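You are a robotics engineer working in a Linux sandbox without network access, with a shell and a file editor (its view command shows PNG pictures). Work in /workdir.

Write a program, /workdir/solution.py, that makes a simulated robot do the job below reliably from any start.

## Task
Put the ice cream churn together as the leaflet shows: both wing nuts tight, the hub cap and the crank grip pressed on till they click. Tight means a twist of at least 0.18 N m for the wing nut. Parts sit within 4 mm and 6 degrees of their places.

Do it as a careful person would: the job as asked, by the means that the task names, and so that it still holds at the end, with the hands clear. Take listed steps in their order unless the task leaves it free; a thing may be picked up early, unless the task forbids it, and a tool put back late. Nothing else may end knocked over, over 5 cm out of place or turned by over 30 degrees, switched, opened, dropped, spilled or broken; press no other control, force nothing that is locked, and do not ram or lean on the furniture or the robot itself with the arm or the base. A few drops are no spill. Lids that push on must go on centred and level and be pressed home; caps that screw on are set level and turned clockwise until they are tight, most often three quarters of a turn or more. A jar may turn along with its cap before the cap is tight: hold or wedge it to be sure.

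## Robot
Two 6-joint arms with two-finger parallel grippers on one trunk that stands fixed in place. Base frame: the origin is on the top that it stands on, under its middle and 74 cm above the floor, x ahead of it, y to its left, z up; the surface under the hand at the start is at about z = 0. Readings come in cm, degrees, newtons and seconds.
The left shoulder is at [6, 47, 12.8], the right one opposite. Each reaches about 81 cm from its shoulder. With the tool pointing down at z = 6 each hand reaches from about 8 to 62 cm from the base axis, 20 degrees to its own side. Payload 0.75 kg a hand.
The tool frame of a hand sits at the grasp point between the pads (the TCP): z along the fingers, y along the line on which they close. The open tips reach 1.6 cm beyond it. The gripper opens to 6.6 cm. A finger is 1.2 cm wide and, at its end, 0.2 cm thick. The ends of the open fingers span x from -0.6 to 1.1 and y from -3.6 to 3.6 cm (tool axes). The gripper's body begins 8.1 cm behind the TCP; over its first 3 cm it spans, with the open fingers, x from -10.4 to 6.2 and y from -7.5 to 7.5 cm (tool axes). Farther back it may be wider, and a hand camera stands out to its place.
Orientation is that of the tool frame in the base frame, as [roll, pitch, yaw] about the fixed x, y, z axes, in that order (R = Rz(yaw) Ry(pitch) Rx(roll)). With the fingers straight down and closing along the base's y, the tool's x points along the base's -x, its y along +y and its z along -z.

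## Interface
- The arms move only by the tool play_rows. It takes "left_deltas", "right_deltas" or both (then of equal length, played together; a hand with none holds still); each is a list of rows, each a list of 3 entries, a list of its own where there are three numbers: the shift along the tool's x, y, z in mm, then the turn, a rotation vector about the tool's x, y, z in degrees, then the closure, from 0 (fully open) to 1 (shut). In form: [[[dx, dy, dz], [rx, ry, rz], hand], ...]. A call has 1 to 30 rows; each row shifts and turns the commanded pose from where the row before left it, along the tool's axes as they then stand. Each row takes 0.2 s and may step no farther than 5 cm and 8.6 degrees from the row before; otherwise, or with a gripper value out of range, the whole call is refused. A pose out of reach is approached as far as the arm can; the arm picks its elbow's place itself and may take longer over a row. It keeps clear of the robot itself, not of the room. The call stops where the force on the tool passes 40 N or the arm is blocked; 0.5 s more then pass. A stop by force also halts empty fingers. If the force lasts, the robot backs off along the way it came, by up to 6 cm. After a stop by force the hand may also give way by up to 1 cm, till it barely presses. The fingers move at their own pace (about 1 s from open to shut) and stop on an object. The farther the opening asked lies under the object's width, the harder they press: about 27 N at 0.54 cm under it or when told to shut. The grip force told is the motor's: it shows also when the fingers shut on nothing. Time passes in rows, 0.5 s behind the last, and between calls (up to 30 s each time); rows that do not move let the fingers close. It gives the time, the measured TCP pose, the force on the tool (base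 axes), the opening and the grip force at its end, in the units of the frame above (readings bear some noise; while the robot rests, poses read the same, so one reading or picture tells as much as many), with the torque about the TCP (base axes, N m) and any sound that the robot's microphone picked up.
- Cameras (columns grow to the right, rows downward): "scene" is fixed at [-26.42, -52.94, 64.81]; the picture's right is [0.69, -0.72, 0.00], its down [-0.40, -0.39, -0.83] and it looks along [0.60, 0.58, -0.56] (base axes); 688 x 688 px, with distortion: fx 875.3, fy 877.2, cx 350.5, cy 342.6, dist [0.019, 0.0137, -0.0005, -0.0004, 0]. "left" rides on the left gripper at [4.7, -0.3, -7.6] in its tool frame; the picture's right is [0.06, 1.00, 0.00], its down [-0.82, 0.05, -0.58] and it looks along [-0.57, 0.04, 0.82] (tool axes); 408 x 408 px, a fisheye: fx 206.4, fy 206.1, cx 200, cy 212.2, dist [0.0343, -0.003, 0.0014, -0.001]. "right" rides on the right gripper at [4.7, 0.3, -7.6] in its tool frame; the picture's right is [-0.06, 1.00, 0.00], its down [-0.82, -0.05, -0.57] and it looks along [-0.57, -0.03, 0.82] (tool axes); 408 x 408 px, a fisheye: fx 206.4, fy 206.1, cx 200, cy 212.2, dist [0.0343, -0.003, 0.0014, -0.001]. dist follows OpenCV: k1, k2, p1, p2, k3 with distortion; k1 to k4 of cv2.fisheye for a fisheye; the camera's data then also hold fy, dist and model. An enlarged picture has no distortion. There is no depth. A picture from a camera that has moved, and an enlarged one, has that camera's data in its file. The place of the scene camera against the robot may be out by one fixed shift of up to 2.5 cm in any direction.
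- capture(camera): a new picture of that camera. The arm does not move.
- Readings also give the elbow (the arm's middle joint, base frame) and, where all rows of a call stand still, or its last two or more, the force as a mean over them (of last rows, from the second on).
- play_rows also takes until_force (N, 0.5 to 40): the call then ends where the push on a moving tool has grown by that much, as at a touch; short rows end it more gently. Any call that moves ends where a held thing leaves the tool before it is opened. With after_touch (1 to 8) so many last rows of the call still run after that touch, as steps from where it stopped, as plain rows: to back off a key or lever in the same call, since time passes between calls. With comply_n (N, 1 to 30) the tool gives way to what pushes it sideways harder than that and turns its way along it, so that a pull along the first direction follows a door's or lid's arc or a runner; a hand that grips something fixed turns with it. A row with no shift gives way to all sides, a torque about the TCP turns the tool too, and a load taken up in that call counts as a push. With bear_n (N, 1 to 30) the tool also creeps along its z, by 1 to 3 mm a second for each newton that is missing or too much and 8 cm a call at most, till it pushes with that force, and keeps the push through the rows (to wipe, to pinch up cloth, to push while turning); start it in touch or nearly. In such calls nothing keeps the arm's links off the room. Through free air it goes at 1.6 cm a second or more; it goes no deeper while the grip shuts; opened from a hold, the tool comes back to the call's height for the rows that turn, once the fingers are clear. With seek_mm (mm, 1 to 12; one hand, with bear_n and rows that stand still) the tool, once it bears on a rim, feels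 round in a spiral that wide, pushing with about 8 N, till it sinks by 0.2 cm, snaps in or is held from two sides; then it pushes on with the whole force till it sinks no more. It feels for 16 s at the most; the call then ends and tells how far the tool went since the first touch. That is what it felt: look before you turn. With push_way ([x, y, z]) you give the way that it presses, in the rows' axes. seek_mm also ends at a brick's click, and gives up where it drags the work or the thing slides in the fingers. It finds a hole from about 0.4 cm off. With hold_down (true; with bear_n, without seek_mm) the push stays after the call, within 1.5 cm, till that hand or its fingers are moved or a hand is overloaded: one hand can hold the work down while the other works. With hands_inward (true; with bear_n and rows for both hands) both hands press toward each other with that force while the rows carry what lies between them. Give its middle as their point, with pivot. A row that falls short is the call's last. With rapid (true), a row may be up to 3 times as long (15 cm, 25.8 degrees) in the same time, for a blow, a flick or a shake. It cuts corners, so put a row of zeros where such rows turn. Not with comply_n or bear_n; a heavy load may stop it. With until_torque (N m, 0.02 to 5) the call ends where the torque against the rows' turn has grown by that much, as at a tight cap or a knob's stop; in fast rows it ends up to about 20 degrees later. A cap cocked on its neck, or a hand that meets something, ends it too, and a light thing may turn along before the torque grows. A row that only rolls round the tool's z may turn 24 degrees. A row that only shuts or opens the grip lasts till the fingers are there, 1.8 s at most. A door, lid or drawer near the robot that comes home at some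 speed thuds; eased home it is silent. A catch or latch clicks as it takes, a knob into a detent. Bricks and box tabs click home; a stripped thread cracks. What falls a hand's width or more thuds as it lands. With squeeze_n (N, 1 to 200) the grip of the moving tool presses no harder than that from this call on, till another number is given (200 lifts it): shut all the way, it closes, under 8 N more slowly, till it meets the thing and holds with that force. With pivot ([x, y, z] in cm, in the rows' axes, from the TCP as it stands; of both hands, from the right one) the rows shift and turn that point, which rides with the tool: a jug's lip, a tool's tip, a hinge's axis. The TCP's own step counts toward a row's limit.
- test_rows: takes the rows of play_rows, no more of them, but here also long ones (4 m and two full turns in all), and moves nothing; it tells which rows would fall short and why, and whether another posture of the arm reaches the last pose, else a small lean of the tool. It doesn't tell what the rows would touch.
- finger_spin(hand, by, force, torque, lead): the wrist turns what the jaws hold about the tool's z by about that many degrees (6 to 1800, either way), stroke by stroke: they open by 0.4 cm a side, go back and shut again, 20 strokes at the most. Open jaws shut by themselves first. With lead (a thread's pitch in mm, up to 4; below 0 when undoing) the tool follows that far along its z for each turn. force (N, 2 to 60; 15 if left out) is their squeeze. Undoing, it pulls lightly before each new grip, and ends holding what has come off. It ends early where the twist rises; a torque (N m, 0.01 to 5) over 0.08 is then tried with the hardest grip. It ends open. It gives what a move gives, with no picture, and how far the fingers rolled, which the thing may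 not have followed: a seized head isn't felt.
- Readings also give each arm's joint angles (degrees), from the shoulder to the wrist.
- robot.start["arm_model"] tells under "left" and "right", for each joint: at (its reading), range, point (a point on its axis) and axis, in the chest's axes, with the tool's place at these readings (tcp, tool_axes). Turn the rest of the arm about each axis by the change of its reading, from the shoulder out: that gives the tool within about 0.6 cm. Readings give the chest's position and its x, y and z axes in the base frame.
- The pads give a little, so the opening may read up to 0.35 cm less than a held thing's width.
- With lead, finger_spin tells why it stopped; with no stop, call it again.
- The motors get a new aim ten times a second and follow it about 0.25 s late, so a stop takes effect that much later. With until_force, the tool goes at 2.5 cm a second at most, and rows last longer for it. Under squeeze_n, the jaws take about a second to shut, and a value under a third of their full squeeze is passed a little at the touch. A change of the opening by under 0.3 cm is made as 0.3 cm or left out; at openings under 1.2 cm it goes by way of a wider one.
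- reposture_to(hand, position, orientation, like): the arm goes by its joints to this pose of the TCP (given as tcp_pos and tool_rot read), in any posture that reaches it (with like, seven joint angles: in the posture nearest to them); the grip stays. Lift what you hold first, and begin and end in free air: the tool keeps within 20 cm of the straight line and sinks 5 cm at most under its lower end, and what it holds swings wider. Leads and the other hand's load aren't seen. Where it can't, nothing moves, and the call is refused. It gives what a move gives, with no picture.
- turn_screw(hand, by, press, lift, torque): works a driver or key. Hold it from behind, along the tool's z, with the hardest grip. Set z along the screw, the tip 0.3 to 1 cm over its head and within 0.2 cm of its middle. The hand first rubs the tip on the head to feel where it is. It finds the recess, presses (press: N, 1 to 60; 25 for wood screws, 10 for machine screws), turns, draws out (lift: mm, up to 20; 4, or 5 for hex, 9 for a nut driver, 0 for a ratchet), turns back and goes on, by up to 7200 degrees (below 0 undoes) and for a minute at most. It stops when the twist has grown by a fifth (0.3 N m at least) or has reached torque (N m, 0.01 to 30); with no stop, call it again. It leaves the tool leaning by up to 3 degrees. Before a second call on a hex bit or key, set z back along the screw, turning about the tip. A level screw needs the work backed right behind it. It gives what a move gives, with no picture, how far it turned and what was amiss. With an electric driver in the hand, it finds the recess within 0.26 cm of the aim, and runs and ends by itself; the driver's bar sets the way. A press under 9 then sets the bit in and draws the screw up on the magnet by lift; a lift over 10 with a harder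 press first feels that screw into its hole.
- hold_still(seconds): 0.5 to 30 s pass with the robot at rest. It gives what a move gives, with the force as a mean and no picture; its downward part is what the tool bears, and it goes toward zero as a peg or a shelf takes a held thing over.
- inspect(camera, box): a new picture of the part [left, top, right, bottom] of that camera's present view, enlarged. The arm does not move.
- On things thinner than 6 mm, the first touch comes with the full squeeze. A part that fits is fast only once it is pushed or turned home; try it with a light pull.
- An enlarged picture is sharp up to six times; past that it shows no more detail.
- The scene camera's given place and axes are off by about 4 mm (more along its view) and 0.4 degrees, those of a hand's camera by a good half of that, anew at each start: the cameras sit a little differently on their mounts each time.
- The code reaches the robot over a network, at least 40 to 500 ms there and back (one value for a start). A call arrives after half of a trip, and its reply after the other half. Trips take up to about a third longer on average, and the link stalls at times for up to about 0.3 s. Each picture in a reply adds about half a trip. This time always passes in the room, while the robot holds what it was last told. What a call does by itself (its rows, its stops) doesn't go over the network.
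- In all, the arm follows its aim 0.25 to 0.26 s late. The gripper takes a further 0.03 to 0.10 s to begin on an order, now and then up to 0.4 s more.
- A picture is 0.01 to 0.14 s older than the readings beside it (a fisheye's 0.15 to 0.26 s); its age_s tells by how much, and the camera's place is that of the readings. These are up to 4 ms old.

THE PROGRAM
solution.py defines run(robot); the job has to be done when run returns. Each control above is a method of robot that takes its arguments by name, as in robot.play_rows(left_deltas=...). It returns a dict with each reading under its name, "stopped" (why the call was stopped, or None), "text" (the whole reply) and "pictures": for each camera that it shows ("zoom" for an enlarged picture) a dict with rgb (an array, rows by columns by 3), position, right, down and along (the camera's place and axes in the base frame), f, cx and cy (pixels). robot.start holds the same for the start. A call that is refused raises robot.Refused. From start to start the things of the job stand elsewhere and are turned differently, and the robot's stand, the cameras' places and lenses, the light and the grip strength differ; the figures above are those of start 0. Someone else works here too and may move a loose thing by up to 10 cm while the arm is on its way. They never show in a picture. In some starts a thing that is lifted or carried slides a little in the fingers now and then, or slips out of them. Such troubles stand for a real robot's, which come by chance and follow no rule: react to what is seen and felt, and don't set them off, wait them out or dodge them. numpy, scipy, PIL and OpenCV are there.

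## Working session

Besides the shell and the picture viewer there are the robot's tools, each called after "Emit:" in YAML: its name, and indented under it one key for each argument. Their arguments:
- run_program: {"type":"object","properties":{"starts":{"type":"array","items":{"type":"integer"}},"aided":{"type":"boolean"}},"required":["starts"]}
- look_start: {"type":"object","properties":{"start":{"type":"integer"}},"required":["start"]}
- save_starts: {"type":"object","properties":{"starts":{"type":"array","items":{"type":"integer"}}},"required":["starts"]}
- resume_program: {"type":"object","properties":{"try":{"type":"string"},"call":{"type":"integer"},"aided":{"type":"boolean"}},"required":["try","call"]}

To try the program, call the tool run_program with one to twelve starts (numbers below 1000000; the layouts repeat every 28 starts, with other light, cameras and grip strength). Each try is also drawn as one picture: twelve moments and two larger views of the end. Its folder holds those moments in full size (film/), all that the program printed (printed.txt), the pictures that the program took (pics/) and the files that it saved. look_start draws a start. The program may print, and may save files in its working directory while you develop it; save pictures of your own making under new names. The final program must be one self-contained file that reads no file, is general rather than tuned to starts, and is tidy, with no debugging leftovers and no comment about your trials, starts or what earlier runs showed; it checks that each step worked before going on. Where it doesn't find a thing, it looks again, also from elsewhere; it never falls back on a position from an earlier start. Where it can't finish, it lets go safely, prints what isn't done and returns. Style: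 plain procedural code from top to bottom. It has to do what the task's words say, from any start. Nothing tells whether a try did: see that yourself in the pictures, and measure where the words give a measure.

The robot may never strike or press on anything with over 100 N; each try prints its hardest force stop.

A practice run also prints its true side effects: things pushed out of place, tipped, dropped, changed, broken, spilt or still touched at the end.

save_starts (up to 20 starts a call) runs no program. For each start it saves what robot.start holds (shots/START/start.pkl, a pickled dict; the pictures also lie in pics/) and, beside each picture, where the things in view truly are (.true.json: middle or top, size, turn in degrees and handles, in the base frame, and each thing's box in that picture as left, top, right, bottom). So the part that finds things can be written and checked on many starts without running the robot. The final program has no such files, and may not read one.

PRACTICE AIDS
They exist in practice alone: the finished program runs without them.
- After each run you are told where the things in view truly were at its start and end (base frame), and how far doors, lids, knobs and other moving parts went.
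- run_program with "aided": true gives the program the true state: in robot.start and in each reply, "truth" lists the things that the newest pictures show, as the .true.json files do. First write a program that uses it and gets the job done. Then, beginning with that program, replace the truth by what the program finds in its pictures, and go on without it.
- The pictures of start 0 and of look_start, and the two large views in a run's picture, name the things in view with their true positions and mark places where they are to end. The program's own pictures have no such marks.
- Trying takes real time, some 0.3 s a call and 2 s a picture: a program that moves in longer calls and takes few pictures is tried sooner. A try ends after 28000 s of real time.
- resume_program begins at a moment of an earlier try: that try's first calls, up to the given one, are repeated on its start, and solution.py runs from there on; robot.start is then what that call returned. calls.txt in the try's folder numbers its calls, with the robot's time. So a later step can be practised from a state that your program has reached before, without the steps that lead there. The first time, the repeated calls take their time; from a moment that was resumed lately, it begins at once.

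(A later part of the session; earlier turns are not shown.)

```bash
cd /workdir; cat parts/e_planning.py parts/f_motion.py
```

```text
# ---------------------------------------------------------------- keeping clear of things

chance = np.random.default_rng(0)


def box_gap(points, box):
    """How far points lie outside a rounded box."""
    x, hx, hy, r, z0, z1 = box
    dx, dy = np.abs(points[..., 0] - x) - hx + r, np.abs(points[..., 1]) - hy + r
    side = np.hypot(np.maximum(dx, 0), np.maximum(dy, 0)) + np.minimum(np.maximum(dx, dy), 0) - r
    end = np.maximum(z0 - points[..., 2], points[..., 2] - z1)
    return np.hypot(np.maximum(side, 0), np.maximum(end, 0)) + np.minimum(np.maximum(side, end), 0)


def skin(name):
    """Balls of no size all over a part's surface."""
    points = []
    for x, hx, hy, r, z0, z1 in BOXES[kind(name)]:
        ring = slab(hx, hy, r, x)
        ring = np.vstack([ring, ring[:1]])
        way = np.r_[0, np.cumsum(norm(np.diff(ring, axis=0)))]
        ring = np.stack([np.interp(np.arange(0, way[-1], 1.3), way, column) for column in ring.T], 1)
        points += [level(ring, z) for z in np.linspace(z0, z1, int((z1 - z0) / 2.5) + 2)]
    return level(np.vstack(points), 0)


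def obstacles(skip=()):
    """Every known obstacle but the table, as a pose and a box."""
    found = [(place_of(name), box) for name in THINGS if name in frames and name not in skip and name != 'leaflet'
             for box in BOXES[kind(name)]]
    found += [(np.eye(4), (0, 5.6, 5.6, 5.6, 0, 9)), (ry(-12.5), (0, 3.2, 3.2, 3.2, 0, 80))]
    for hand in HANDS:
        T = place_of(hand + ' stand') @ shift(SHOULDER[hand] * (1, 1, 0))
        found += [(T @ rz(yaw), (0, 10.2, 4.2, 0, -1, 0.9)) for yaw in (0, 45, 90, 135)]
        found += [(T, (0, 8.8, 8.8, 8.8, 0, 1.8)), (T, (0, 6.5, 6.5, 6.5, 0, 9))]
    if 'leaflet' in frames:
        T = place_of('leaflet')
        found += [(T @ rx(LEAFLET_SLOPE) @ shift(0, 15, 0), (0, 21.3, 15.5, 0, -15, 0.2)), (T @ shift(0, 40, 0), (0, 200, 20, 0, 0, 150))]
    return found


def clearance(balls, boxes):
    """The least gap between a set of balls (or each of a stack of sets) and the boxes."""
    sets = balls.reshape(-1, *balls.shape[-2:])
    middles = sets[..., :3].mean(1)
    radii = (norm(sets[..., :3] - middles[:, None]) + sets[..., 3]).max(1)
    gap = np.full(len(sets), 12.0)
    for T, box in boxes:
        near = box_gap(apply(inv(T), middles), box) - radii < gap
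        if near.any():
            gap[near] = np.minimum(gap[near], (box_gap(apply(inv(T), sets[near, :, :3]), box) - sets[near, :, 3]).min(1))
    return gap.reshape(balls.shape[:-2])


def height_of(balls):
    return (balls[..., 2] - balls[..., 3]).min(-1)


def joints_for(hand, T):
    """The joint readings at which the tool truly has this pose in the room."""
    q = inverse(hand, inv(place_of(hand + ' stand')) @ T @ inv(frames[hand]['pose']))
    typical = q if q.ndim == 1 else np.array([0, 10, 80, 0, 70, 0])
    return q - joint_error_map(hand, typical) @ arms[hand]['errors'], q


def tool_at(hand, q):
    """Where the tool truly is at these joint readings."""
    errors = joint_error_map(hand, q.reshape(-1, 6).mean(0)) @ arms[hand]['errors']
    return place_of(hand + ' stand') @ forward(hand, q + errors) @ frames[hand]['pose']


def reach_room(hand, T):
    read, true = joints_for(hand, T)
    return np.minimum(joint_room(read), joint_room(true) + 3)


def other_hand(hand):
    return HANDS[1 - HANDS.index(hand)]


def held_by(hand):
    return next((name for name in PARTS if name in frames and frames[name]['parent'] == hand), None)


def route(hand, goal, margin=3.0):
    """Joint readings along a clear way to the goal, or None. Near its two ends it may pass things more closely."""
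    start, load, other = arms[hand]['joints'], held_by(hand), other_hand(hand)
    balls = hand_balls(arms[hand]['opening'])
    if load:
        balls = np.vstack([balls, carried(frames[load]['pose'], skin(load))])
    boxes = obstacles(skip=[load])
    others = np.vstack([arm_balls(other, arms[other]['joints']), carried(place_of(other), hand_balls(FULL_OPENING)[::5])])

    def gaps(q):
        tools = tool_at(hand, q)
        near, far = carried(tools, balls), arm_balls(hand, q)[:, 3:]
        body = np.concatenate([carried(tools, HAND_BALLS), far], 1)
        apart = (norm(body[:, :, None, :3] - others[:, :3]) - body[:, :, None, 3] - others[:, 3]).min((1, 2))
        return np.min([clearance(np.concatenate([near, far], 1), boxes), height_of(near) / 3, apart - 1], 0), tools[:, :3, 3]

    end_gaps, ends = gaps(np.array([start, goal]))
    lifts = sorted(((a, b) for a in np.linspace(0, 1, 6) for b in np.linspace(0, 1, 6)), key=lambda ab: sum(ab) + max(ab))
    for attempt in range(120):
        vias = [q + part * (np.array([q[0], -15, 65, 0, 105, q[5]]) - q) for q, part in zip((start, goal), lifts[attempt % 36])]
        vias = np.clip(vias + chance.normal(0, 10, (2, 6)) * (attempt >= 36), JOINT_LOW, JOINT_HIGH) if attempt else vias
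        corners = [start, *vias, goal]
        way = np.vstack([np.linspace(a, b, int(np.abs((b - a) * (1, 1, 0.8, 0.5, 0.4, 0.3)).max() / 2.5) + 2)[1:]
                         for a, b in zip(corners, corners[1:])])
        gap, places = gaps(way)
        needed = np.minimum(margin, (end_gaps - 0.25 + 0.2 * np.maximum(norm(places[:, None] - ends) - 1, 0)).min(1))
        if (gap >= needed).all():
            return corners
    return None


# ---------------------------------------------------------------- choosing grasps

# For each kind: the width gripped, the height of the pads on it, how far down the fingers it lies,
# and the bearings of the grasps in its frame.
HOLDS = {'can': (5.89, 10.3, 0.4, (0,)), 'dasher': (1.0, 14.0, 0.7, range(0, 90, 15)), 'lid': (2.4, 1.85, 1.1, (0,)),
         'bridge': (3.37, 0.85, 1.1, (0,)), 'bush': (2.68, 1.7, 1.2, (0,)), 'nut': (3.56, 1.4, 1.2, (90,)),
         'crank': (2.37, 0.9, 1.1, (-30, -15, 0, 15, 30, 150, 165, 180, 195, 210)),
         'cap': (1.88, 1.0, 1.1, (0,)), 'grip': (2.6, 2.9, 0.9, (0,))}
PAD_X = 0.35
TILTS = np.array([side + tilt for side in (0, 90, 180, -90) for tilt in (-38, -30, -20, -10, 0, 10, 20, 28, 36, 45)])
BACK_OFF, LIFT, RELAY_COST = 5.0, 4.0, 3.0
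# Squat parts right themselves when they are let go at a slant.
SQUAT, DROP_LEAN = ('nut', 'bush', 'cap'), 20


def grasps(name):
    """Tool poses in the part's frame."""
    _, height, depth, bearings = HOLDS[kind(name)]
    bearings, tilts = [a.ravel() for a in np.meshgrid(bearings, TILTS)]
    tools = shift(0, 0, height) @ pointing(bearings, tilts) @ shift(-PAD_X, 0, -depth)
    return tools[clearance(carried(tools, HAND_BALLS), [(np.eye(4), box) for box in BOXES[kind(name)]]) > 0.5]


def equal_frames(name):
    return rz(np.arange(0, 360, SYMMETRY[kind(name)]))


def levelled(name):
    """A part's pose; if it lies on its side, rolled back about its axis until its x axis is level."""
    T = place_of(name)
    return T @ rz(wrap(heading(T[2]) + 90, 180)) if abs(T[2, 2]) < 0.5 else T


def opening_for(name, slack):
    return min(HOLDS[kind(name)][0] + slack, FULL_OPENING)


def awkwardness(hand, ways, opening, boxes):
    """The cost of each of a stack of short ways of the tool. It is infinite where the arm can't go them."""
    room, q = reach_room(hand, ways).min(1), joints_for(hand, ways)[0]
    body = np.concatenate([carried(ways, HAND_BALLS), arm_balls(hand, q)[..., 3:, :]], -2)
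    gap = np.min([clearance(carried(ways, finger_points(opening)[::3]), boxes), clearance(body, boxes), height_of(body)], (0, 2))
    steady = np.abs(np.diff(q, axis=1)).max((1, 2)) < 70
    cost = 3 * np.exp(-np.abs(room) / 7) + 4 * np.exp(-np.abs(gap) / 0.8) + np.abs(q[:, 0, 5]) / 300 + np.abs(q[:, 0, 3]) / 150
    return np.where((room > 0) & (gap > 0.1) & steady, cost, np.inf)


def pose_costs(hand, tools, rise, opening, boxes):
    """The cost of each tool pose for gripping, with the ways back along the fingers and straight up."""
    costs = np.full(tools.shape[:-2], np.inf)
    fit = (np.abs(tools[..., 2, 1]) < 0.13) & (lean(tools) > 122)
    fit[fit] = reach_room(hand, tools[fit]) > 0
    if fit.any():
        tools = tools[fit]
        ways = np.stack([tools, tools @ shift(0, 0, -BACK_OFF / 2), tools @ shift(0, 0, -BACK_OFF),
                         *[shift(0, 0, z) @ tools for z in (rise / 2, rise)]], 1)
        costs[fit] = awkwardness(hand, ways, opening, boxes) + ((deg(np.arcsin(-tools[:, 2, 0])) - 15) / 50) ** 2
    return costs


def settled(name, T):
    """The pose in which a part comes to rest when it is let go on the table."""
    up = T[2, :3]
    tilt = min(RESTING_TILTS[kind(name)], key=lambda tilt: abs(tilt - lean(T)))
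    return on_table(name, T @ turn(unit(np.cross((0, 0, 1), up)) * (lean(T) - tilt)))


def table_poses(name, rests, count=10):
    """Poses in which to set a part down, at places well apart with room round them."""
    boxes, places = obstacles([name]), np.array([(x, y, 0.0) for x in np.arange(8, 50, 2) for y in np.arange(-28, 50, 2)])
    merit = np.minimum(clearance(level(places + (0, 0, 1), 0)[:, None], boxes), 11) - np.abs(places[:, 1]) / 12
    poses = []
    for _ in range(count):
        place = places[merit.argmax()]
        merit[norm(places - place) < 8] = -np.inf
        poses += [shift(place) @ rz(yaw) @ rest for rest in rests
                  for yaw in np.arange(0, SYMMETRY[kind(name)] if lean(rest) < 1 else 360, 45)]
    return [T for T in poses if clearance(carried(T, skin(name)), boxes) > 2.5]


def plan_move(name, seats, rise, jitter):
    """The first leg of the best way to a seat, by way of the table where the part has to be turned up or handed over.
    Gives the hand, the part's frame, the grasp, and the poses on the table to choose from (None for the seat).
    Jitter in the costs leads to another choice than the last."""
    tools, same, boxes = grasps(name), equal_frames(name), obstacles([name])

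    def costs_at(T):
        return np.array([pose_costs(hand, (T @ same)[:, None] @ tools, LIFT, opening_for(name, 1.3), boxes) for hand in HANDS])

    here = costs_at(levelled(name))
    here += jitter * chance.random((2, 1, len(tools)))
    onward = np.array([pose_costs(hand, seats[:, None] @ tools, rise, opening_for(name, 1.0), boxes).min(0) for hand in HANDS])
    via, stops, puts, takes = np.full(onward.shape, -1), [], [], []
    upright, *others = RESTS[kind(name)]
    leaning = [on_table(name, rx(DROP_LEAN) @ upright)] if kind(name) in SQUAT and lean(place_of(name)) > 45 else []
    for relays, rests in enumerate(([upright], leaning + others[:1]), 1):
        if (here.min(1) + onward).min() < 3 + relays * (RELAY_COST + 1.5):
            break
        stops += table_poses(name, rests)
        for T in stops[len(puts):]:
            puts.append(costs_at(T).min(1))
            takes.append(costs_at(settled(name, T)).min(1) + 0.5 if 1 < lean(T) < 45 else puts[-1] + lean(T) / 45)
        for _ in range(2 if stops else 0):
            total = np.array(puts) + (np.array(takes) + onward).min((1, 2))[:, None, None] + RELAY_COST
            via = np.where(total.min(0) < onward, total.argmin(0), via)
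            onward = np.minimum(total.min(0), onward)
    total = here.min(1) + onward
    h, g = np.unravel_index(total.argmin(), total.shape)
    if not np.isfinite(total[h, g]):
        raise Setback('no grasp leads the %s to its place' % name)
    return HANDS[h], same[here[h, :, g].argmin()], tools[g], None if via[h, g] < 0 else stops[via[h, g]] @ same


# ---------------------------------------------------------------- moving the arms

# A joint comes to rest below its command by its sag, and short of it by its friction.
SAG = np.array([0, 1.3, 0.55, 0.2, 0.3, 0])
FRICTION, FRICTION_UNDER_LOAD = np.array([0.12, 0.22, 0.36, 0.1, 0.16, 0.12]), np.array([0, 0.65, 0, 0, 0, 0])
STIFFNESS = rad(np.array([43, 265, 227, 10.4, 37.1, 10.4])) * 100


class Setback(Exception):
    """A step went wrong and has to be tried again."""


def note(reply):
    for hand in HANDS:
        arms[hand]['joints'] = inverse(hand, read_pose(reply, hand))
        arms[hand]['opening'] = reply[hand + '_gripper_width']
    return reply


def command_for(hand, q, step, force=(0, 0, 0)):
    """The pose to ask for so that the joints, having come by this step, rest at q and push with this force."""
    load = weight_share(hand, q)
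    twists = deg(joint_twists(hand, q))
    torque = (twists[:3].T + np.cross(twists[3:].T, forward(hand, q)[:3, 3])) @ np.asarray(force)
    way = np.clip(step / (0.06, 0.06, 0.08, 0.15, 0.15, 0.2), -1, 1)
    up, down = arms[hand]['lag']
    friction = FRICTION + FRICTION_UNDER_LOAD * np.abs(load) + (up - down) / 2
    return forward(hand, q - SAG * load + (up + down) / 2 + friction * way + torque / STIFFNESS)


def play(robot, hand, rows, **options):
    """Plays rows. A stop that was not asked for is a setback."""
    reply = note(robot.play_rows(**{hand + '_deltas': rows}, **options))
    arms[hand]['clicked'] |= any(sound in reply['text'] for sound in ('click', 'snap'))
    if reply['stopped']:
        arms[hand]['command'] = read_pose(reply, hand)
        if 'until_torque' not in options:
            raise Setback(reply['stopped'])
    return reply


def send(robot, hand, commands):
    """Plays rows through the commanded poses. Gives the last reply."""
    arm, rows = arms[hand], []
    for T in commands:
        D = inv(arm['command']) @ T
        count = int(max(norm(D[:3, 3]) / 4.5, norm(turn_of(D)) / 8)) + 1
        for step in between(arm['command'], T, np.arange(1, count + 1) / count):
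            D, arm['command'] = inv(arm['command']) @ step, step
            rows.append([(D[:3, 3] * 10).tolist(), turn_of(D).tolist(), arm['closure']])
    for first in range(0, len(rows), 30):
        reply = play(robot, hand, rows[first:first + 30])
    return reply


def follow(robot, hand, way, force=(0, 0, 0)):
    """Takes the joints through a list of readings, and lets them come to rest."""
    steps = np.diff([arms[hand]['joints'], *way], axis=0)
    commands = [command_for(hand, q, step, force) for q, step in zip(way, steps)]
    return send(robot, hand, commands + commands[-1:] * 2)


def go_straight(robot, hand, T, stride=1.5, force=(0, 0, 0)):
    """Moves the tool in a straight line to a pose in the room, by about a stride in each row."""
    start = place_of(hand)
    count = int(max(norm((T - start)[:3, 3]), norm(turn_of(inv(start) @ T)) / 3) / stride) + 1
    way = [joints_for(hand, step)[0] for step in between(start, T, np.arange(1, count + 1) / count)]
    if min(joint_room(q) for q in way) < -4:
        raise Setback('the %s arm does not reach there' % hand)
    return follow(robot, hand, way, force)


def miss(hand, T, points=((PAD_X, 0, 1),)):
    """By how much the worst of some points that ride on the tool misses where it would be with the tool at T."""
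    return max(apply(place_of(hand), points) - apply(T, points), key=lambda gap: norm(gap[:2]))


def learn_lag(hand, goal, step):
    """Learns from where a move through free air ended how far each joint lags its command."""
    arm = arms[hand]
    if np.abs(goal - arm['joints']).max() > 1.2:
        arm['command'] = command_for(hand, arm['joints'], step)
    else:
        shares = np.where([step > 0, step < 0], 0.6, 0.15) * (np.abs(step) > 0.04)
        arm['lag'] = np.clip(arm['lag'] + shares * (goal - arm['joints']), -0.8, 0.8)


def step_to(robot, hand, T, stride=1.5):
    goal = joints_for(hand, T)[0]
    step = goal - arms[hand]['joints']
    go_straight(robot, hand, T, stride)
    learn_lag(hand, goal, step)


def settle(robot, hand, T, within=0.1, points=((PAD_X, 0, 1),), tries=6):
    """Brings the tool to T in free air, correcting for the joints' friction until it is there."""
    for _ in range(tries):
        if norm(miss(hand, T, points) * (1, 1, 0.6)) < within and norm(turn_of(inv(place_of(hand)) @ T)) < 1:
            return
        step_to(robot, hand, T)


def travel(robot, hand, goal, margin=3.0):
    """Takes the arm round the obstacles to these joint readings."""
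    corners = route(hand, goal, margin) or route(hand, goal, margin / 2)
    if corners is None:
        raise Setback('no clear way for the %s arm' % hand)
    way = []
    for a, b in zip(corners, corners[1:]):
        fine = forward(hand, np.linspace(a, b, 9))
        turning = sum(norm(turn_of(inv(A) @ B)) for A, B in zip(fine, fine[1:]))
        count = int(max(norm(np.diff(fine[:, :3, 3], axis=0)).sum() / 3.3, turning / 6.5)) + 1
        way += list(np.linspace(a, b, count + 1)[1:])
    arms[hand]['lag'] = arms[hand]['lag'] / 2
    follow(robot, hand, way)
    learn_lag(hand, goal, way[-1] - way[-2])


def roll_by(robot, hand, angle, pace, pivot_x, **options):
    """Rolls the tool about a line along its z axis."""
    count = int(abs(angle) / pace) + 1
    arms[hand]['command'] = arms[hand]['command'] @ shift(pivot_x, 0, 0) @ rz(angle) @ shift(-pivot_x, 0, 0)
    rows = [[[0, 0, 0], [0, 0, float(angle / count)], arms[hand]['closure']]] * count
    return play(robot, hand, rows, pivot=[pivot_x, 0, 0], **options)


def set_opening(robot, hand, opening):
    arms[hand]['closure'] = float(np.clip(1 - opening / FULL_OPENING, 0, 1))
    return send(robot, hand, [arms[hand]['command']])


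def park(robot, hand):
    """Swings the arm out to its side, clear of the work and of the scene camera's view."""
    goal = np.array([83 if hand == 'left' else -83, -15, 100, 0, 88, 0])
    if np.abs(arms[hand]['joints'] - goal).max() > 10:
        travel(robot, hand, goal, margin=4.0)


def begin_motion(robot):
    for hand in HANDS:
        arms[hand].update(lag=np.zeros((2, 6)), closure=0.0, clicked=False)
        arms[hand]['command'] = command_for(hand, arms[hand]['joints'], np.zeros(6))


# ---------------------------------------------------------------- looking

def shoot(robot, camera, middle=None, radius=None):
    """A picture from a hand or from the scene camera: the whole view, or the part round a point of the room."""
    frame = 'scene' if camera == 'scene' else camera + ' camera'
    lens = frames['scene']['lens'] if camera == 'scene' else arms[camera]['lens']
    if middle is None:
        picture = robot.capture(camera=camera)['pictures'][camera]
    else:
        X, size = apply(inv(place_of(frame)), middle), len(lens['rgb'])
        if not in_view(lens, X):
            return None
        half = np.clip(lens['f'] * radius / norm(X), size / 12, size / 2)
        u = np.clip(pixels(lens, X), half, size - half)
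        picture = robot.inspect(camera=camera, box=[int(round(v)) for v in (*(u - half), *(u + half))])['pictures']['zoom']
    if camera == 'scene':
        return dict(picture, camera=frame)
    return dict(picture, camera=frame, joints=inverse(camera, given_pose(picture) @ inv(arms[camera]['given_mount'])))


def grip_point(name):
    """The point between the pads, with the tool's axes, in the frame of a held part."""
    return inv(frames[name]['pose']) @ shift(PAD_X, 0, 1)


def study(picture, names):
    """Measures the named things in a picture, those whose place is best known first. Where one does not match,
    it may have slid in the fingers, or the hand may be farther off than expected."""
    if picture is None:
        return {}
    camera, scores = picture['camera'], {}
    for hand in HANDS:
        take_joints(hand, picture['joints'] if camera == hand + ' camera' and 'joints' in picture else arms[hand]['joints'])
    names = [name for name in names if name in frames]
    for name in sorted(names, key=lambda name: doubt(name, camera) / shape_of(name)['radius']):
        scores[name] = measure(picture, name)
        if scores[name] is None or scores[name] >= MATCH or camera == 'scene':
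            continue
        if frames[name]['parent'] in HANDS:
            scores[name] = measure(picture, name, MATCH + 0.05, (name, (0.4, 0.1, 0.4), (3, 10, 6), grip_point(name)))
        elif name == 'tub':
            scores[name] = measure(picture, name, MATCH + 0.08, (frames[camera]['parent'], 0.6, 1.5, shift(0, 0, -8)))
    return scores


def look(robot, hand, names, middle, radius, scene=True):
    """Measures things with a hand's camera and the scene camera. Gives the best match of each."""
    if held_by(hand):
        loosen(held_by(hand), (0.08, 0.015, 0.08), (0.5, 1.5, 1), grip_point(held_by(hand)))
    pictures = [shoot(robot, hand), shoot(robot, hand, middle, radius), shoot(robot, 'scene', middle, radius + 2) if scene else None]
    scores = [study(picture, names) for picture in pictures]
    return {name: max(score.get(name) or 0 for score in scores) for name in names}
```

```bash
cd /workdir; cat parts/h_skills.py parts/i_job.py
```

```text
# ---------------------------------------------------------------- taking and setting down

def middle_of(name):
    return apply(place_of(name), MESHES[kind(name)]['middle'])


def landmarks(name=None):
    """Things besides the named one that help to place the cameras."""
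    return [other for other in ('tub', 'block', 'bridge', 'crank')
            if other in frames and other != name and frames[other]['parent'] not in HANDS]


def take(robot, name, hand, same, grasp):
    """Grips a part, lifts it and measures how it sits in the fingers."""
    def tool(back):
        T = levelled(name) @ grasp
        lowest = height_of(carried(T, finger_points(width)))
        deeper = (lowest - 0.08) / -T[2, 2] if lowest < 0.08 or (kind(name) == 'nut' and lean(place_of(name)) > 45) else 0
        return T @ shift(0, 0, deeper - back)

    relabel(name, same)
    width, height = HOLDS[kind(name)][:2]
    park(robot, other_hand(hand))
    set_opening(robot, hand, opening_for(name, 2.2))
    travel(robot, hand, joints_for(hand, tool(BACK_OFF + 1))[0])
    for back in (BACK_OFF, 2.5):
        settle(robot, hand, tool(back), 0.4)
        seen = look(robot, hand, [name, *landmarks(name)], apply(place_of(name), (0, 0, height)), 3.5, back > 3)
        if seen[name] < 0.5:
            raise Setback('the %s is not where it was' % name)
        set_opening(robot, hand, opening_for(name, 1.3))
    settle(robot, hand, tool(0.6), 0.12)
    settle(robot, hand, tool(0), 0.12, tries=2)
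    set_opening(robot, hand, 0)
    if not width - 0.6 < arms[hand]['opening'] < width + 0.3:
        raise Setback('the fingers missed the %s' % name)
    attach(name, hand)
    anchor = apply(frames[name]['pose'], (0, 0, height))
    assume(name, hand, shift(0, -anchor[1], 0) @ frames[name]['pose'], (0.2, 0.04, 0.2), (2, 4, 3), inv(frames[name]['pose']) @ shift(anchor))
    if kind(name) == 'nut':
        loosen(name, 0, (0, 0, 10))
    go_straight(robot, hand, shift(0, 0, LIFT) @ place_of(hand), 1.0)
    look(robot, hand, [name], apply(place_of(name), (0, 0, height)), 3.5)


def choose_pose(hand, name, poses, rise):
    """Which of these poses suits the part best as it is now held?"""
    tools = poses @ inv(frames[name]['pose'])
    costs = pose_costs(hand, tools, rise, opening_for(name, 1.0), obstacles([name]))
    costs = costs + np.abs(joints_for(hand, tools)[0] - arms[hand]['joints'])[:, 5] / 400
    if not np.isfinite(costs.min()):
        raise Setback('the %s cannot be set down as it is held' % name)
    return costs.argmin()


def let_go(robot, hand, name, parent):
    go_straight(robot, hand, place_of(hand))
    attach(name, parent)
    loosen(name, 0.15, 2)
    set_opening(robot, hand, opening_for(name, 1.2))
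    go_straight(robot, hand, place_of(hand) @ shift(0, 0, -BACK_OFF), 1.0)


def sink(robot, hand, tool, height):
    """Lowers the hand along tool(height) in short steps until something stops it. Gives the height reached."""
    while height > -0.5:
        height = max(height - 0.6, -0.05) if height > 0.1 else height - 0.25
        r = go_straight(robot, hand, tool(height), 0.3)
        lag = miss(hand, tool(height))[2]
        say('   sink %.2f' % height, miss(hand, tool(height)), r[hand + '_mean force'])
        if lag > (0.3 if height > 0 else 0.15):
            break
    return height + lag


def set_down(robot, hand, name, poses):
    """Sets a held part on the table in one of these poses."""
    def tool(height):
        return shift(0, 0, height) @ goal @ inv(frames[name]['pose'])

    goal = poses[choose_pose(hand, name, poses, LIFT)]
    travel(robot, hand, joints_for(hand, tool(LIFT))[0])
    settle(robot, hand, tool(1.5), 0.3)
    look(robot, hand, [name, *landmarks(name)], middle_of(name), 3.5)
    settle(robot, hand, tool(0.6), 0.2)
    sink(robot, hand, tool, 0.6)
    let_go(robot, hand, name, None)
    assume_resting(name, settled(name, place_of(name)), 0.4, 10)
    look(robot, hand, [name, *landmarks(name)], middle_of(name), 3.5)


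# ---------------------------------------------------------------- putting parts on the tub

# For each kind: what it is first centred on and what at last, the height of its seat in the tub's frame,
# the height above that at which it enters, how true it must be there, and how high it may stay when let go.
SEATS = {'can': ('tub', 'tub', 1.8, 8.0, 0.3, 0.3), 'dasher': ('can', 'can', 2.18, 11.2, 0.12, 0.3),
         'lid': ('dasher', 'can', 12.74, 7.4, 0.12, 0.3), 'bridge': ('tub', 'tub', 15.62, 4.5, 0.2, 0.3),
         'bush': ('dasher', 'bridge', 15.8, 4.35, 0.12, 0.6), 'nut': ('tub', 'tub', 17.35, 0.2, 0.06, 0.17),
         'crank': ('dasher', 'dasher', 17.8, 2.35, 0.08, 0.45), 'cap': ('dasher', 'dasher', 19.3, 0.85, 0.08, 0.45),
         'grip': ('crank', 'crank', 18.5, 2.05, 0.08, 1.5)}


def fitted():
    return [name for name in PARTS if name in frames and frames[name]['parent'] == 'tub']


def seats_for(name, centre):
    """The poses in the tub's frame that a part may take, centred on another part."""
    sort, height = kind(name), SEATS[kind(name)][2]
    if sort == 'nut':
        taken = [frames[other]['pose'][0, 3] for other in fitted() if kind(other) == 'nut' and other != name]
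        return np.vstack([shift(x, 0, height) @ equal_frames('bush') for x in (STUD_X, -STUD_X) if all(x * t < 0 for t in taken)])
    T = inv(place_of('tub')) @ place_of(centre)
    if sort == 'grip':
        return T @ shift(CRANK_THROW, 0, 0.7) @ equal_frames(name)
    x, y, _ = apply(T, (0, 0, {'can': 11.5, 'dasher': 17.5}.get(centre, 0)))
    return shift(x, y, height) @ (rz(np.array([0, 180])) if sort == 'crank' else equal_frames(name))


def off_seat(name):
    """A part's pose as seen from the nearest of its seats."""
    offs = inv(seats_for(name, SEATS[kind(name)][1])) @ inv(place_of('tub')) @ place_of(name)
    return min(offs, key=lambda T: norm(T[:3, 3]) + norm(turn_of(T)) / 100)


def look_at_churn(robot, hand, name, height=0.0):
    """Measures the tub and the parts that show on it, allowing for a push that they may have had."""
    loosen('tub', (0.2, 0.2, 0), (0, 0, 1.5))
    for other in fitted():
        loose = other in ('dasher', 'crank', 'bridge')
        loosen(other, (0.03, 0.03, 0.02), (0.1, 0.1, 2) if loose else 0.1)
    shown = [other for other in fitted() if other not in ('can', 'lid') or 'bridge' not in fitted()]
    return look(robot, hand, sorted({'tub', name, *shown}), apply(place_of(name), (0, 0, height)), 3.5)


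def line_up(robot, hand, tool, height, within, points):
    """Comes down to just above a height in small steps, anew until the points on the tool arrive true."""
    for last in (False, False, True):
        for above in (0.9, 0.6, 0.35):
            step_to(robot, hand, tool(height + above), 0.5)
        say('   lined', miss(hand, tool(height + 0.35), points))
        if last or norm(miss(hand, tool(height + 0.35), points)[:2]) < within:
            return
        step_to(robot, hand, tool(height + 1.3), 0.5)


def feel_round(robot, hand, tool, height, radius, swing):
    """Rubs a part that has caught on an edge round in a spiral, out and back, with a light push."""
    t = np.linspace(0, 1, 28)
    r = radius * np.minimum((t / 0.75) ** 0.7, (1 - t) / 0.25)
    way = [tool(height - 0.05, shift(x, y, 0) @ rz(a)) for x, y, a in zip(r * np.cos(22 * t), r * np.sin(22 * t), swing * np.sin(9.4 * t))]
    follow(robot, hand, [joints_for(hand, T)[0] for T in way], (0, 0, -4))
    say('   felt round', height, '->', height + miss(hand, tool(height))[2])
    return height + miss(hand, tool(height))[2]


def push_down(robot, hand, forces):
    """Pushes straight down, harder and harder, until it clicks. Gives whether it did."""
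    T, arms[hand]['clicked'] = place_of(hand), False
    for force in forces:
        r = go_straight(robot, hand, shift(0, 0, min(miss(hand, T)[2], 0) - 0.05) @ T, force=(0, 0, -force))
        say('   press', force, miss(hand, T), r[hand + '_mean force'])
        if arms[hand]['clicked']:
            break
    return arms[hand]['clicked']


def put_on(robot, hand, name):
    """Carries a held part to the tub, lowers it to its seat and lets go."""
    def tool(height, nudge=np.eye(4)):
        entry, seat = seats_for(name, guide)[k], seats_for(name, base)[k]
        T = between(seat, entry, [np.clip((height - 1.1) / 0.6, 0, 1)])[0] @ shift(0, 0, height) @ nudge
        return place_of('tub') @ T @ inv(frames[name]['pose'])

    guide, base, _, height, within, highest = SEATS[kind(name)]
    k = choose_pose(hand, name, place_of('tub') @ seats_for(name, base), height + 2)
    travel(robot, hand, joints_for(hand, tool(height + 2))[0])
    for _ in range(5):
        for _ in range(2):
            settle(robot, hand, tool(height + 1.2), 0.2, tries=3)
            look_at_churn(robot, hand, name)
            if norm(miss(hand, tool(height + 1.2))) < 0.3:
                break
        holes = [(STUD_X, 0, 0), (-STUD_X, 0, 0)] if name == 'bridge' else [(0, 0, 0)]
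        line_up(robot, hand, tool, height, within, apply(frames[name]['pose'], holes))
        height, within = sink(robot, hand, tool, height + 0.35), 0.08
        while height > highest and kind(name) != 'nut':
            caught, height = height, feel_round(robot, hand, tool, height, 0.22, {'crank': 8, 'bridge': 1}.get(name, 0))
            if height > caught - 0.2:
                break
            height = sink(robot, hand, tool, height)
        say('  stopped at', height); against_truth([name], 'tub')
        if height < highest:
            break
    else:
        raise Setback('the %s does not go in' % name)
    if name == 'bush':
        push_down(robot, hand, (8, 13, 18, 22))
    let_go(robot, hand, name, 'tub')
    if name == 'crank':
        loosen(name, 0, (0, 4, 0))
    look_at_churn(robot, hand, name, 1.0)


# ---------------------------------------------------------------- working with the fingertips

TIP_X = 0.4


def tip_at(point, stance, roll, back=0.0):
    """The tool's pose with its fingertips at a point; a stance is the bearing and the tilt of the tool."""
    return shift(point) @ pointing(*stance) @ rz(roll) @ shift(-TIP_X, 0, -1.6 - back)


def choose_stance(name, point, sweeps, opening):
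    """The hand, the stance and the first roll of the sweep that leave the most room."""
    options = [(hand, (heading(point - SHOULDER[hand]) + off, tilt), rolls) for hand in HANDS
               for tilt in (0, 6, 12, 18, 24) for off in range(-90, 91, 45) for rolls in sweeps]
    boxes, costs = obstacles([name]), []
    for hand, stance, rolls in options:
        ways = np.stack([tip_at(point, stance, rolls, back) for back in (0, 3)], 1)
        costs.append(awkwardness(hand, ways, opening, boxes).max() + (stance[1] / 12) ** 2 + norm(point - SHOULDER[hand]) / 40)
    if not np.isfinite(min(costs)):
        raise Setback('no hand gets at the %s' % name)
    hand, stance, rolls = options[np.argmin(costs)]
    return hand, stance, rolls[0]


def press_home(robot, name):
    """Presses a part from above with the shut fingers until it clicks."""
    def tool(height):
        return tip_at(apply(place_of(name), (0, 0, top)) + (0, 0, height), stance, roll)

    top = MESHES[name]['points'][:, 2].max()
    hand, stance, roll = choose_stance(name, apply(place_of(name), (0, 0, top)), np.array([[-90], [90]]), 0)
    say('stance', hand, stance, roll)
    park(robot, other_hand(hand))
    travel(robot, hand, joints_for(hand, tool(3))[0])
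    settle(robot, hand, tool(1.5), 0.2, tries=3)
    look_at_churn(robot, hand, name, top)
    set_opening(robot, hand, 0.2)
    settle(robot, hand, tool(0.6), 0.1)
    say('touch at', sink(robot, hand, tool, 0.6))
    clicked = push_down(robot, hand, (7, 11, 15, 19, 23, 26, 29, 32))
    go_straight(robot, hand, shift(0, 0, 2.5) @ place_of(hand), 0.4)
    set_opening(robot, hand, 4.8)
    loosen(name, (0.1, 0.1, 0.5), 3)
    loosen('crank', 0.1, (1, 3, 5))
    look_at_churn(robot, hand, name, top)
    say('pressed', clicked, off_seat(name)[:3, 3], frames[name]['pose'][:3, 3]); against_truth([name, 'crank', 'bush', 'dasher'], 'tub')
    if not clicked:
        raise Setback('the %s has not clicked' % name)


# The half-open fingers straddle a nut's hub and drive its wings like a fork.
FORK_OPENING, FORK_PLAY, STROKE, NUT_SEAT, PITCH, TIGHT = 2.0, 42, 220, 16.8, 0.1, 0.32


def screw_down(robot, name):
    """Turns a nut that sits on its stud until it is tight."""
    def fork(roll, back=0.0):
        return tip_at(apply(place_of(name), (0, 0, 0.9)), stance, roll, back)

    def roll_of(frame):
        return heading((inv(fork(0)) @ place_of(frame))[:3, 0])

    def across():
        return first - 15 + (roll_of(name) - first + 15) % 180

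    sweeps = np.array([[-140], [-110], [-80]]) + np.linspace(0, STROKE + 10, 9)
    hand, stance, first = choose_stance(name, apply(place_of(name), (0, 0, 0.9)), sweeps, 4.6)
    say('stance', hand, stance, first)
    park(robot, other_hand(hand))
    set_opening(robot, hand, 4.8)
    travel(robot, hand, joints_for(hand, fork(across(), 3))[0])
    settle(robot, hand, fork(across(), 1), 0.2, tries=3)
    for stroke in range(20):
        if stroke % 3 == 1 or stroke == 0 or frames[name]['pose'][2, 3] < NUT_SEAT + 0.12:
            if look_at_churn(robot, hand, name, 1.0)[name] < MATCH:
                raise Setback('the %s is not on its stud' % name)
            say('  nut z', frames[name]['pose'][2, 3]); against_truth([name], 'tub')
        begin, torque = across(), 0.0
        settle(robot, hand, fork(begin), 0.15, tries=2)
        set_opening(robot, hand, FORK_OPENING)
        if frames[name]['pose'][2, 3] > NUT_SEAT + 0.1:
            roll_by(robot, hand, first + STROKE - begin, 22 if stroke else 8, TIP_X, until_torque=0.15)
        while torque < TIGHT and roll_of(hand) < first + STROKE + (15 if torque > 0.1 else -5):
            step = max(np.clip((TIGHT - torque) / 0.016, 3, 18), begin + FORK_PLAY - 10 - roll_of(hand))
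            reply = go_straight(robot, hand, fork(roll_of(hand) + step), 2.5)
            torque = -np.dot(reply[hand + '_torque'], place_of(hand)[:3, 2])
            say('    more', roll_of(hand), torque)
        turned = max(roll_of(hand) - begin - FORK_PLAY, 0)
        relabel(name, shift(0, 0, -turned * PITCH / 360) @ rz(-turned))
        loosen(name, (0.01, 0.01, 0.02), (0.2, 0.2, 8))
        set_opening(robot, hand, 4.8)
        step_to(robot, hand, fork(roll_of(hand) - 5, 4 if torque >= TIGHT else 1))
        if torque >= TIGHT:
            return
        roll_by(robot, hand, across() - roll_of(hand), 22, TIP_X)
    raise Setback('the %s does not get tight' % name)


# ---------------------------------------------------------------- the job

ATTEMPTS = 6


def draw_back(robot, hand):
    """Takes a hand that is down among things straight up, along its fingers first if it is empty."""
    if not held_by(hand) and place_of(hand)[2, 3] < 24:
        set_opening(robot, hand, min(max(arms[hand]['opening'] + 1.0, 3.0), FULL_OPENING))
        go_straight(robot, hand, place_of(hand) @ shift(0, 0, -2.5), 1.0)
    load = held_by(hand)
    T = place_of(hand)
    lowest = height_of(carried(place_of(load), skin(load))) if load else T[2, 3] - 2
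    over_tub = 'tub' in frames and norm((T - place_of('tub'))[:2, 3]) < 13
    rise = np.arange(1, (22 if over_tub else 6) - lowest)
    rise = rise[np.cumprod(reach_room(hand, shift(0, 0, rise) @ T) > -2).astype(bool)] if len(rise) else rise
    if len(rise):
        go_straight(robot, hand, shift(0, 0, rise[-1]) @ T, 1.0)


def empty_hands(robot):
    """After a setback: lifts the hands clear and sets down what they still hold."""
    for hand in HANDS:
        name = held_by(hand)
        if name:
            send(robot, hand, [arms[hand]['command']])
            if arms[hand]['opening'] < 0.4 * HOLDS[kind(name)][0]:
                del frames[name]
        draw_back(robot, hand)
        if held_by(hand):
            loosen(name, (0.3, 0.05, 0.3), (2, 8, 4), grip_point(name))
            look(robot, hand, [name], middle_of(name), 3.5)
            rests = RESTS[kind(name)] + [on_table(name, rx(DROP_LEAN) @ RESTS[kind(name)][0])] * (kind(name) in SQUAT)
            set_down(robot, hand, name, np.vstack([T @ equal_frames(name) for T in table_poses(name, rests)]))


def find_again(robot, name, near):
    """Forgets where a loose part was and looks for it, beginning near its last place."""
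    frames.pop(name, None)
    if not find(robot, [name], near):
        raise Setback('the %s is nowhere to be seen' % name)


def bring(robot, name, jitter):
    """Brings a part to its seat, by way of the table if need be."""
    _, base, _, height, _, _ = SEATS[kind(name)]
    for _ in range(5):
        hand, same, grasp, stops = plan_move(name, place_of('tub') @ seats_for(name, base), height + 2, jitter)
        say('plan', name, hand, 'tilt %.0f' % deg(np.arctan2(-grasp[2, 0], -grasp[2, 2])), None if stops is None else stops[0][:3, 3])
        take(robot, name, hand, same, grasp)
        if stops is None:
            return put_on(robot, hand, name)
        set_down(robot, hand, name, stops)
    raise Setback('the %s does not get any nearer to its place' % name)


def do_step(robot, name):
    """Fits one part and makes it fast. After a setback it clears up, looks again and tries anew."""
    near = middle_of(name) if name in frames else np.array([25, 0, 0])
    for attempt in range(ATTEMPTS):
        try:
            if attempt:
                empty_hands(robot)
            if name not in frames or (attempt and name not in fitted()):
                find_again(robot, name, near)
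            if name not in fitted():
                bring(robot, name, attempt / 2)
                checkpoint(name + ' on')
            if kind(name) == 'nut':
                screw_down(robot, name)
            if name in ('cap', 'grip'):
                press_home(robot, name)
            checkpoint(name + ' done'); against_truth([name], 'tub')
            return True
        except (Setback, robot.Refused) as trouble:
            print('Setback with the %s: %s.' % (name, trouble))
            near = middle_of(name) if name in frames else near
    return False


def run(robot):
    begin_belief(robot.start)
    begin_motion(robot)
    survey(robot)
    left = list(PARTS)
    while left and 'tub' in frames and do_step(robot, left[0]):
        left.pop(0)
    empty_hands(robot)
    for hand in HANDS:
        park(robot, hand)
    print('Not done: %s.' % ', '.join(left) if left else 'The churn is together.')
```

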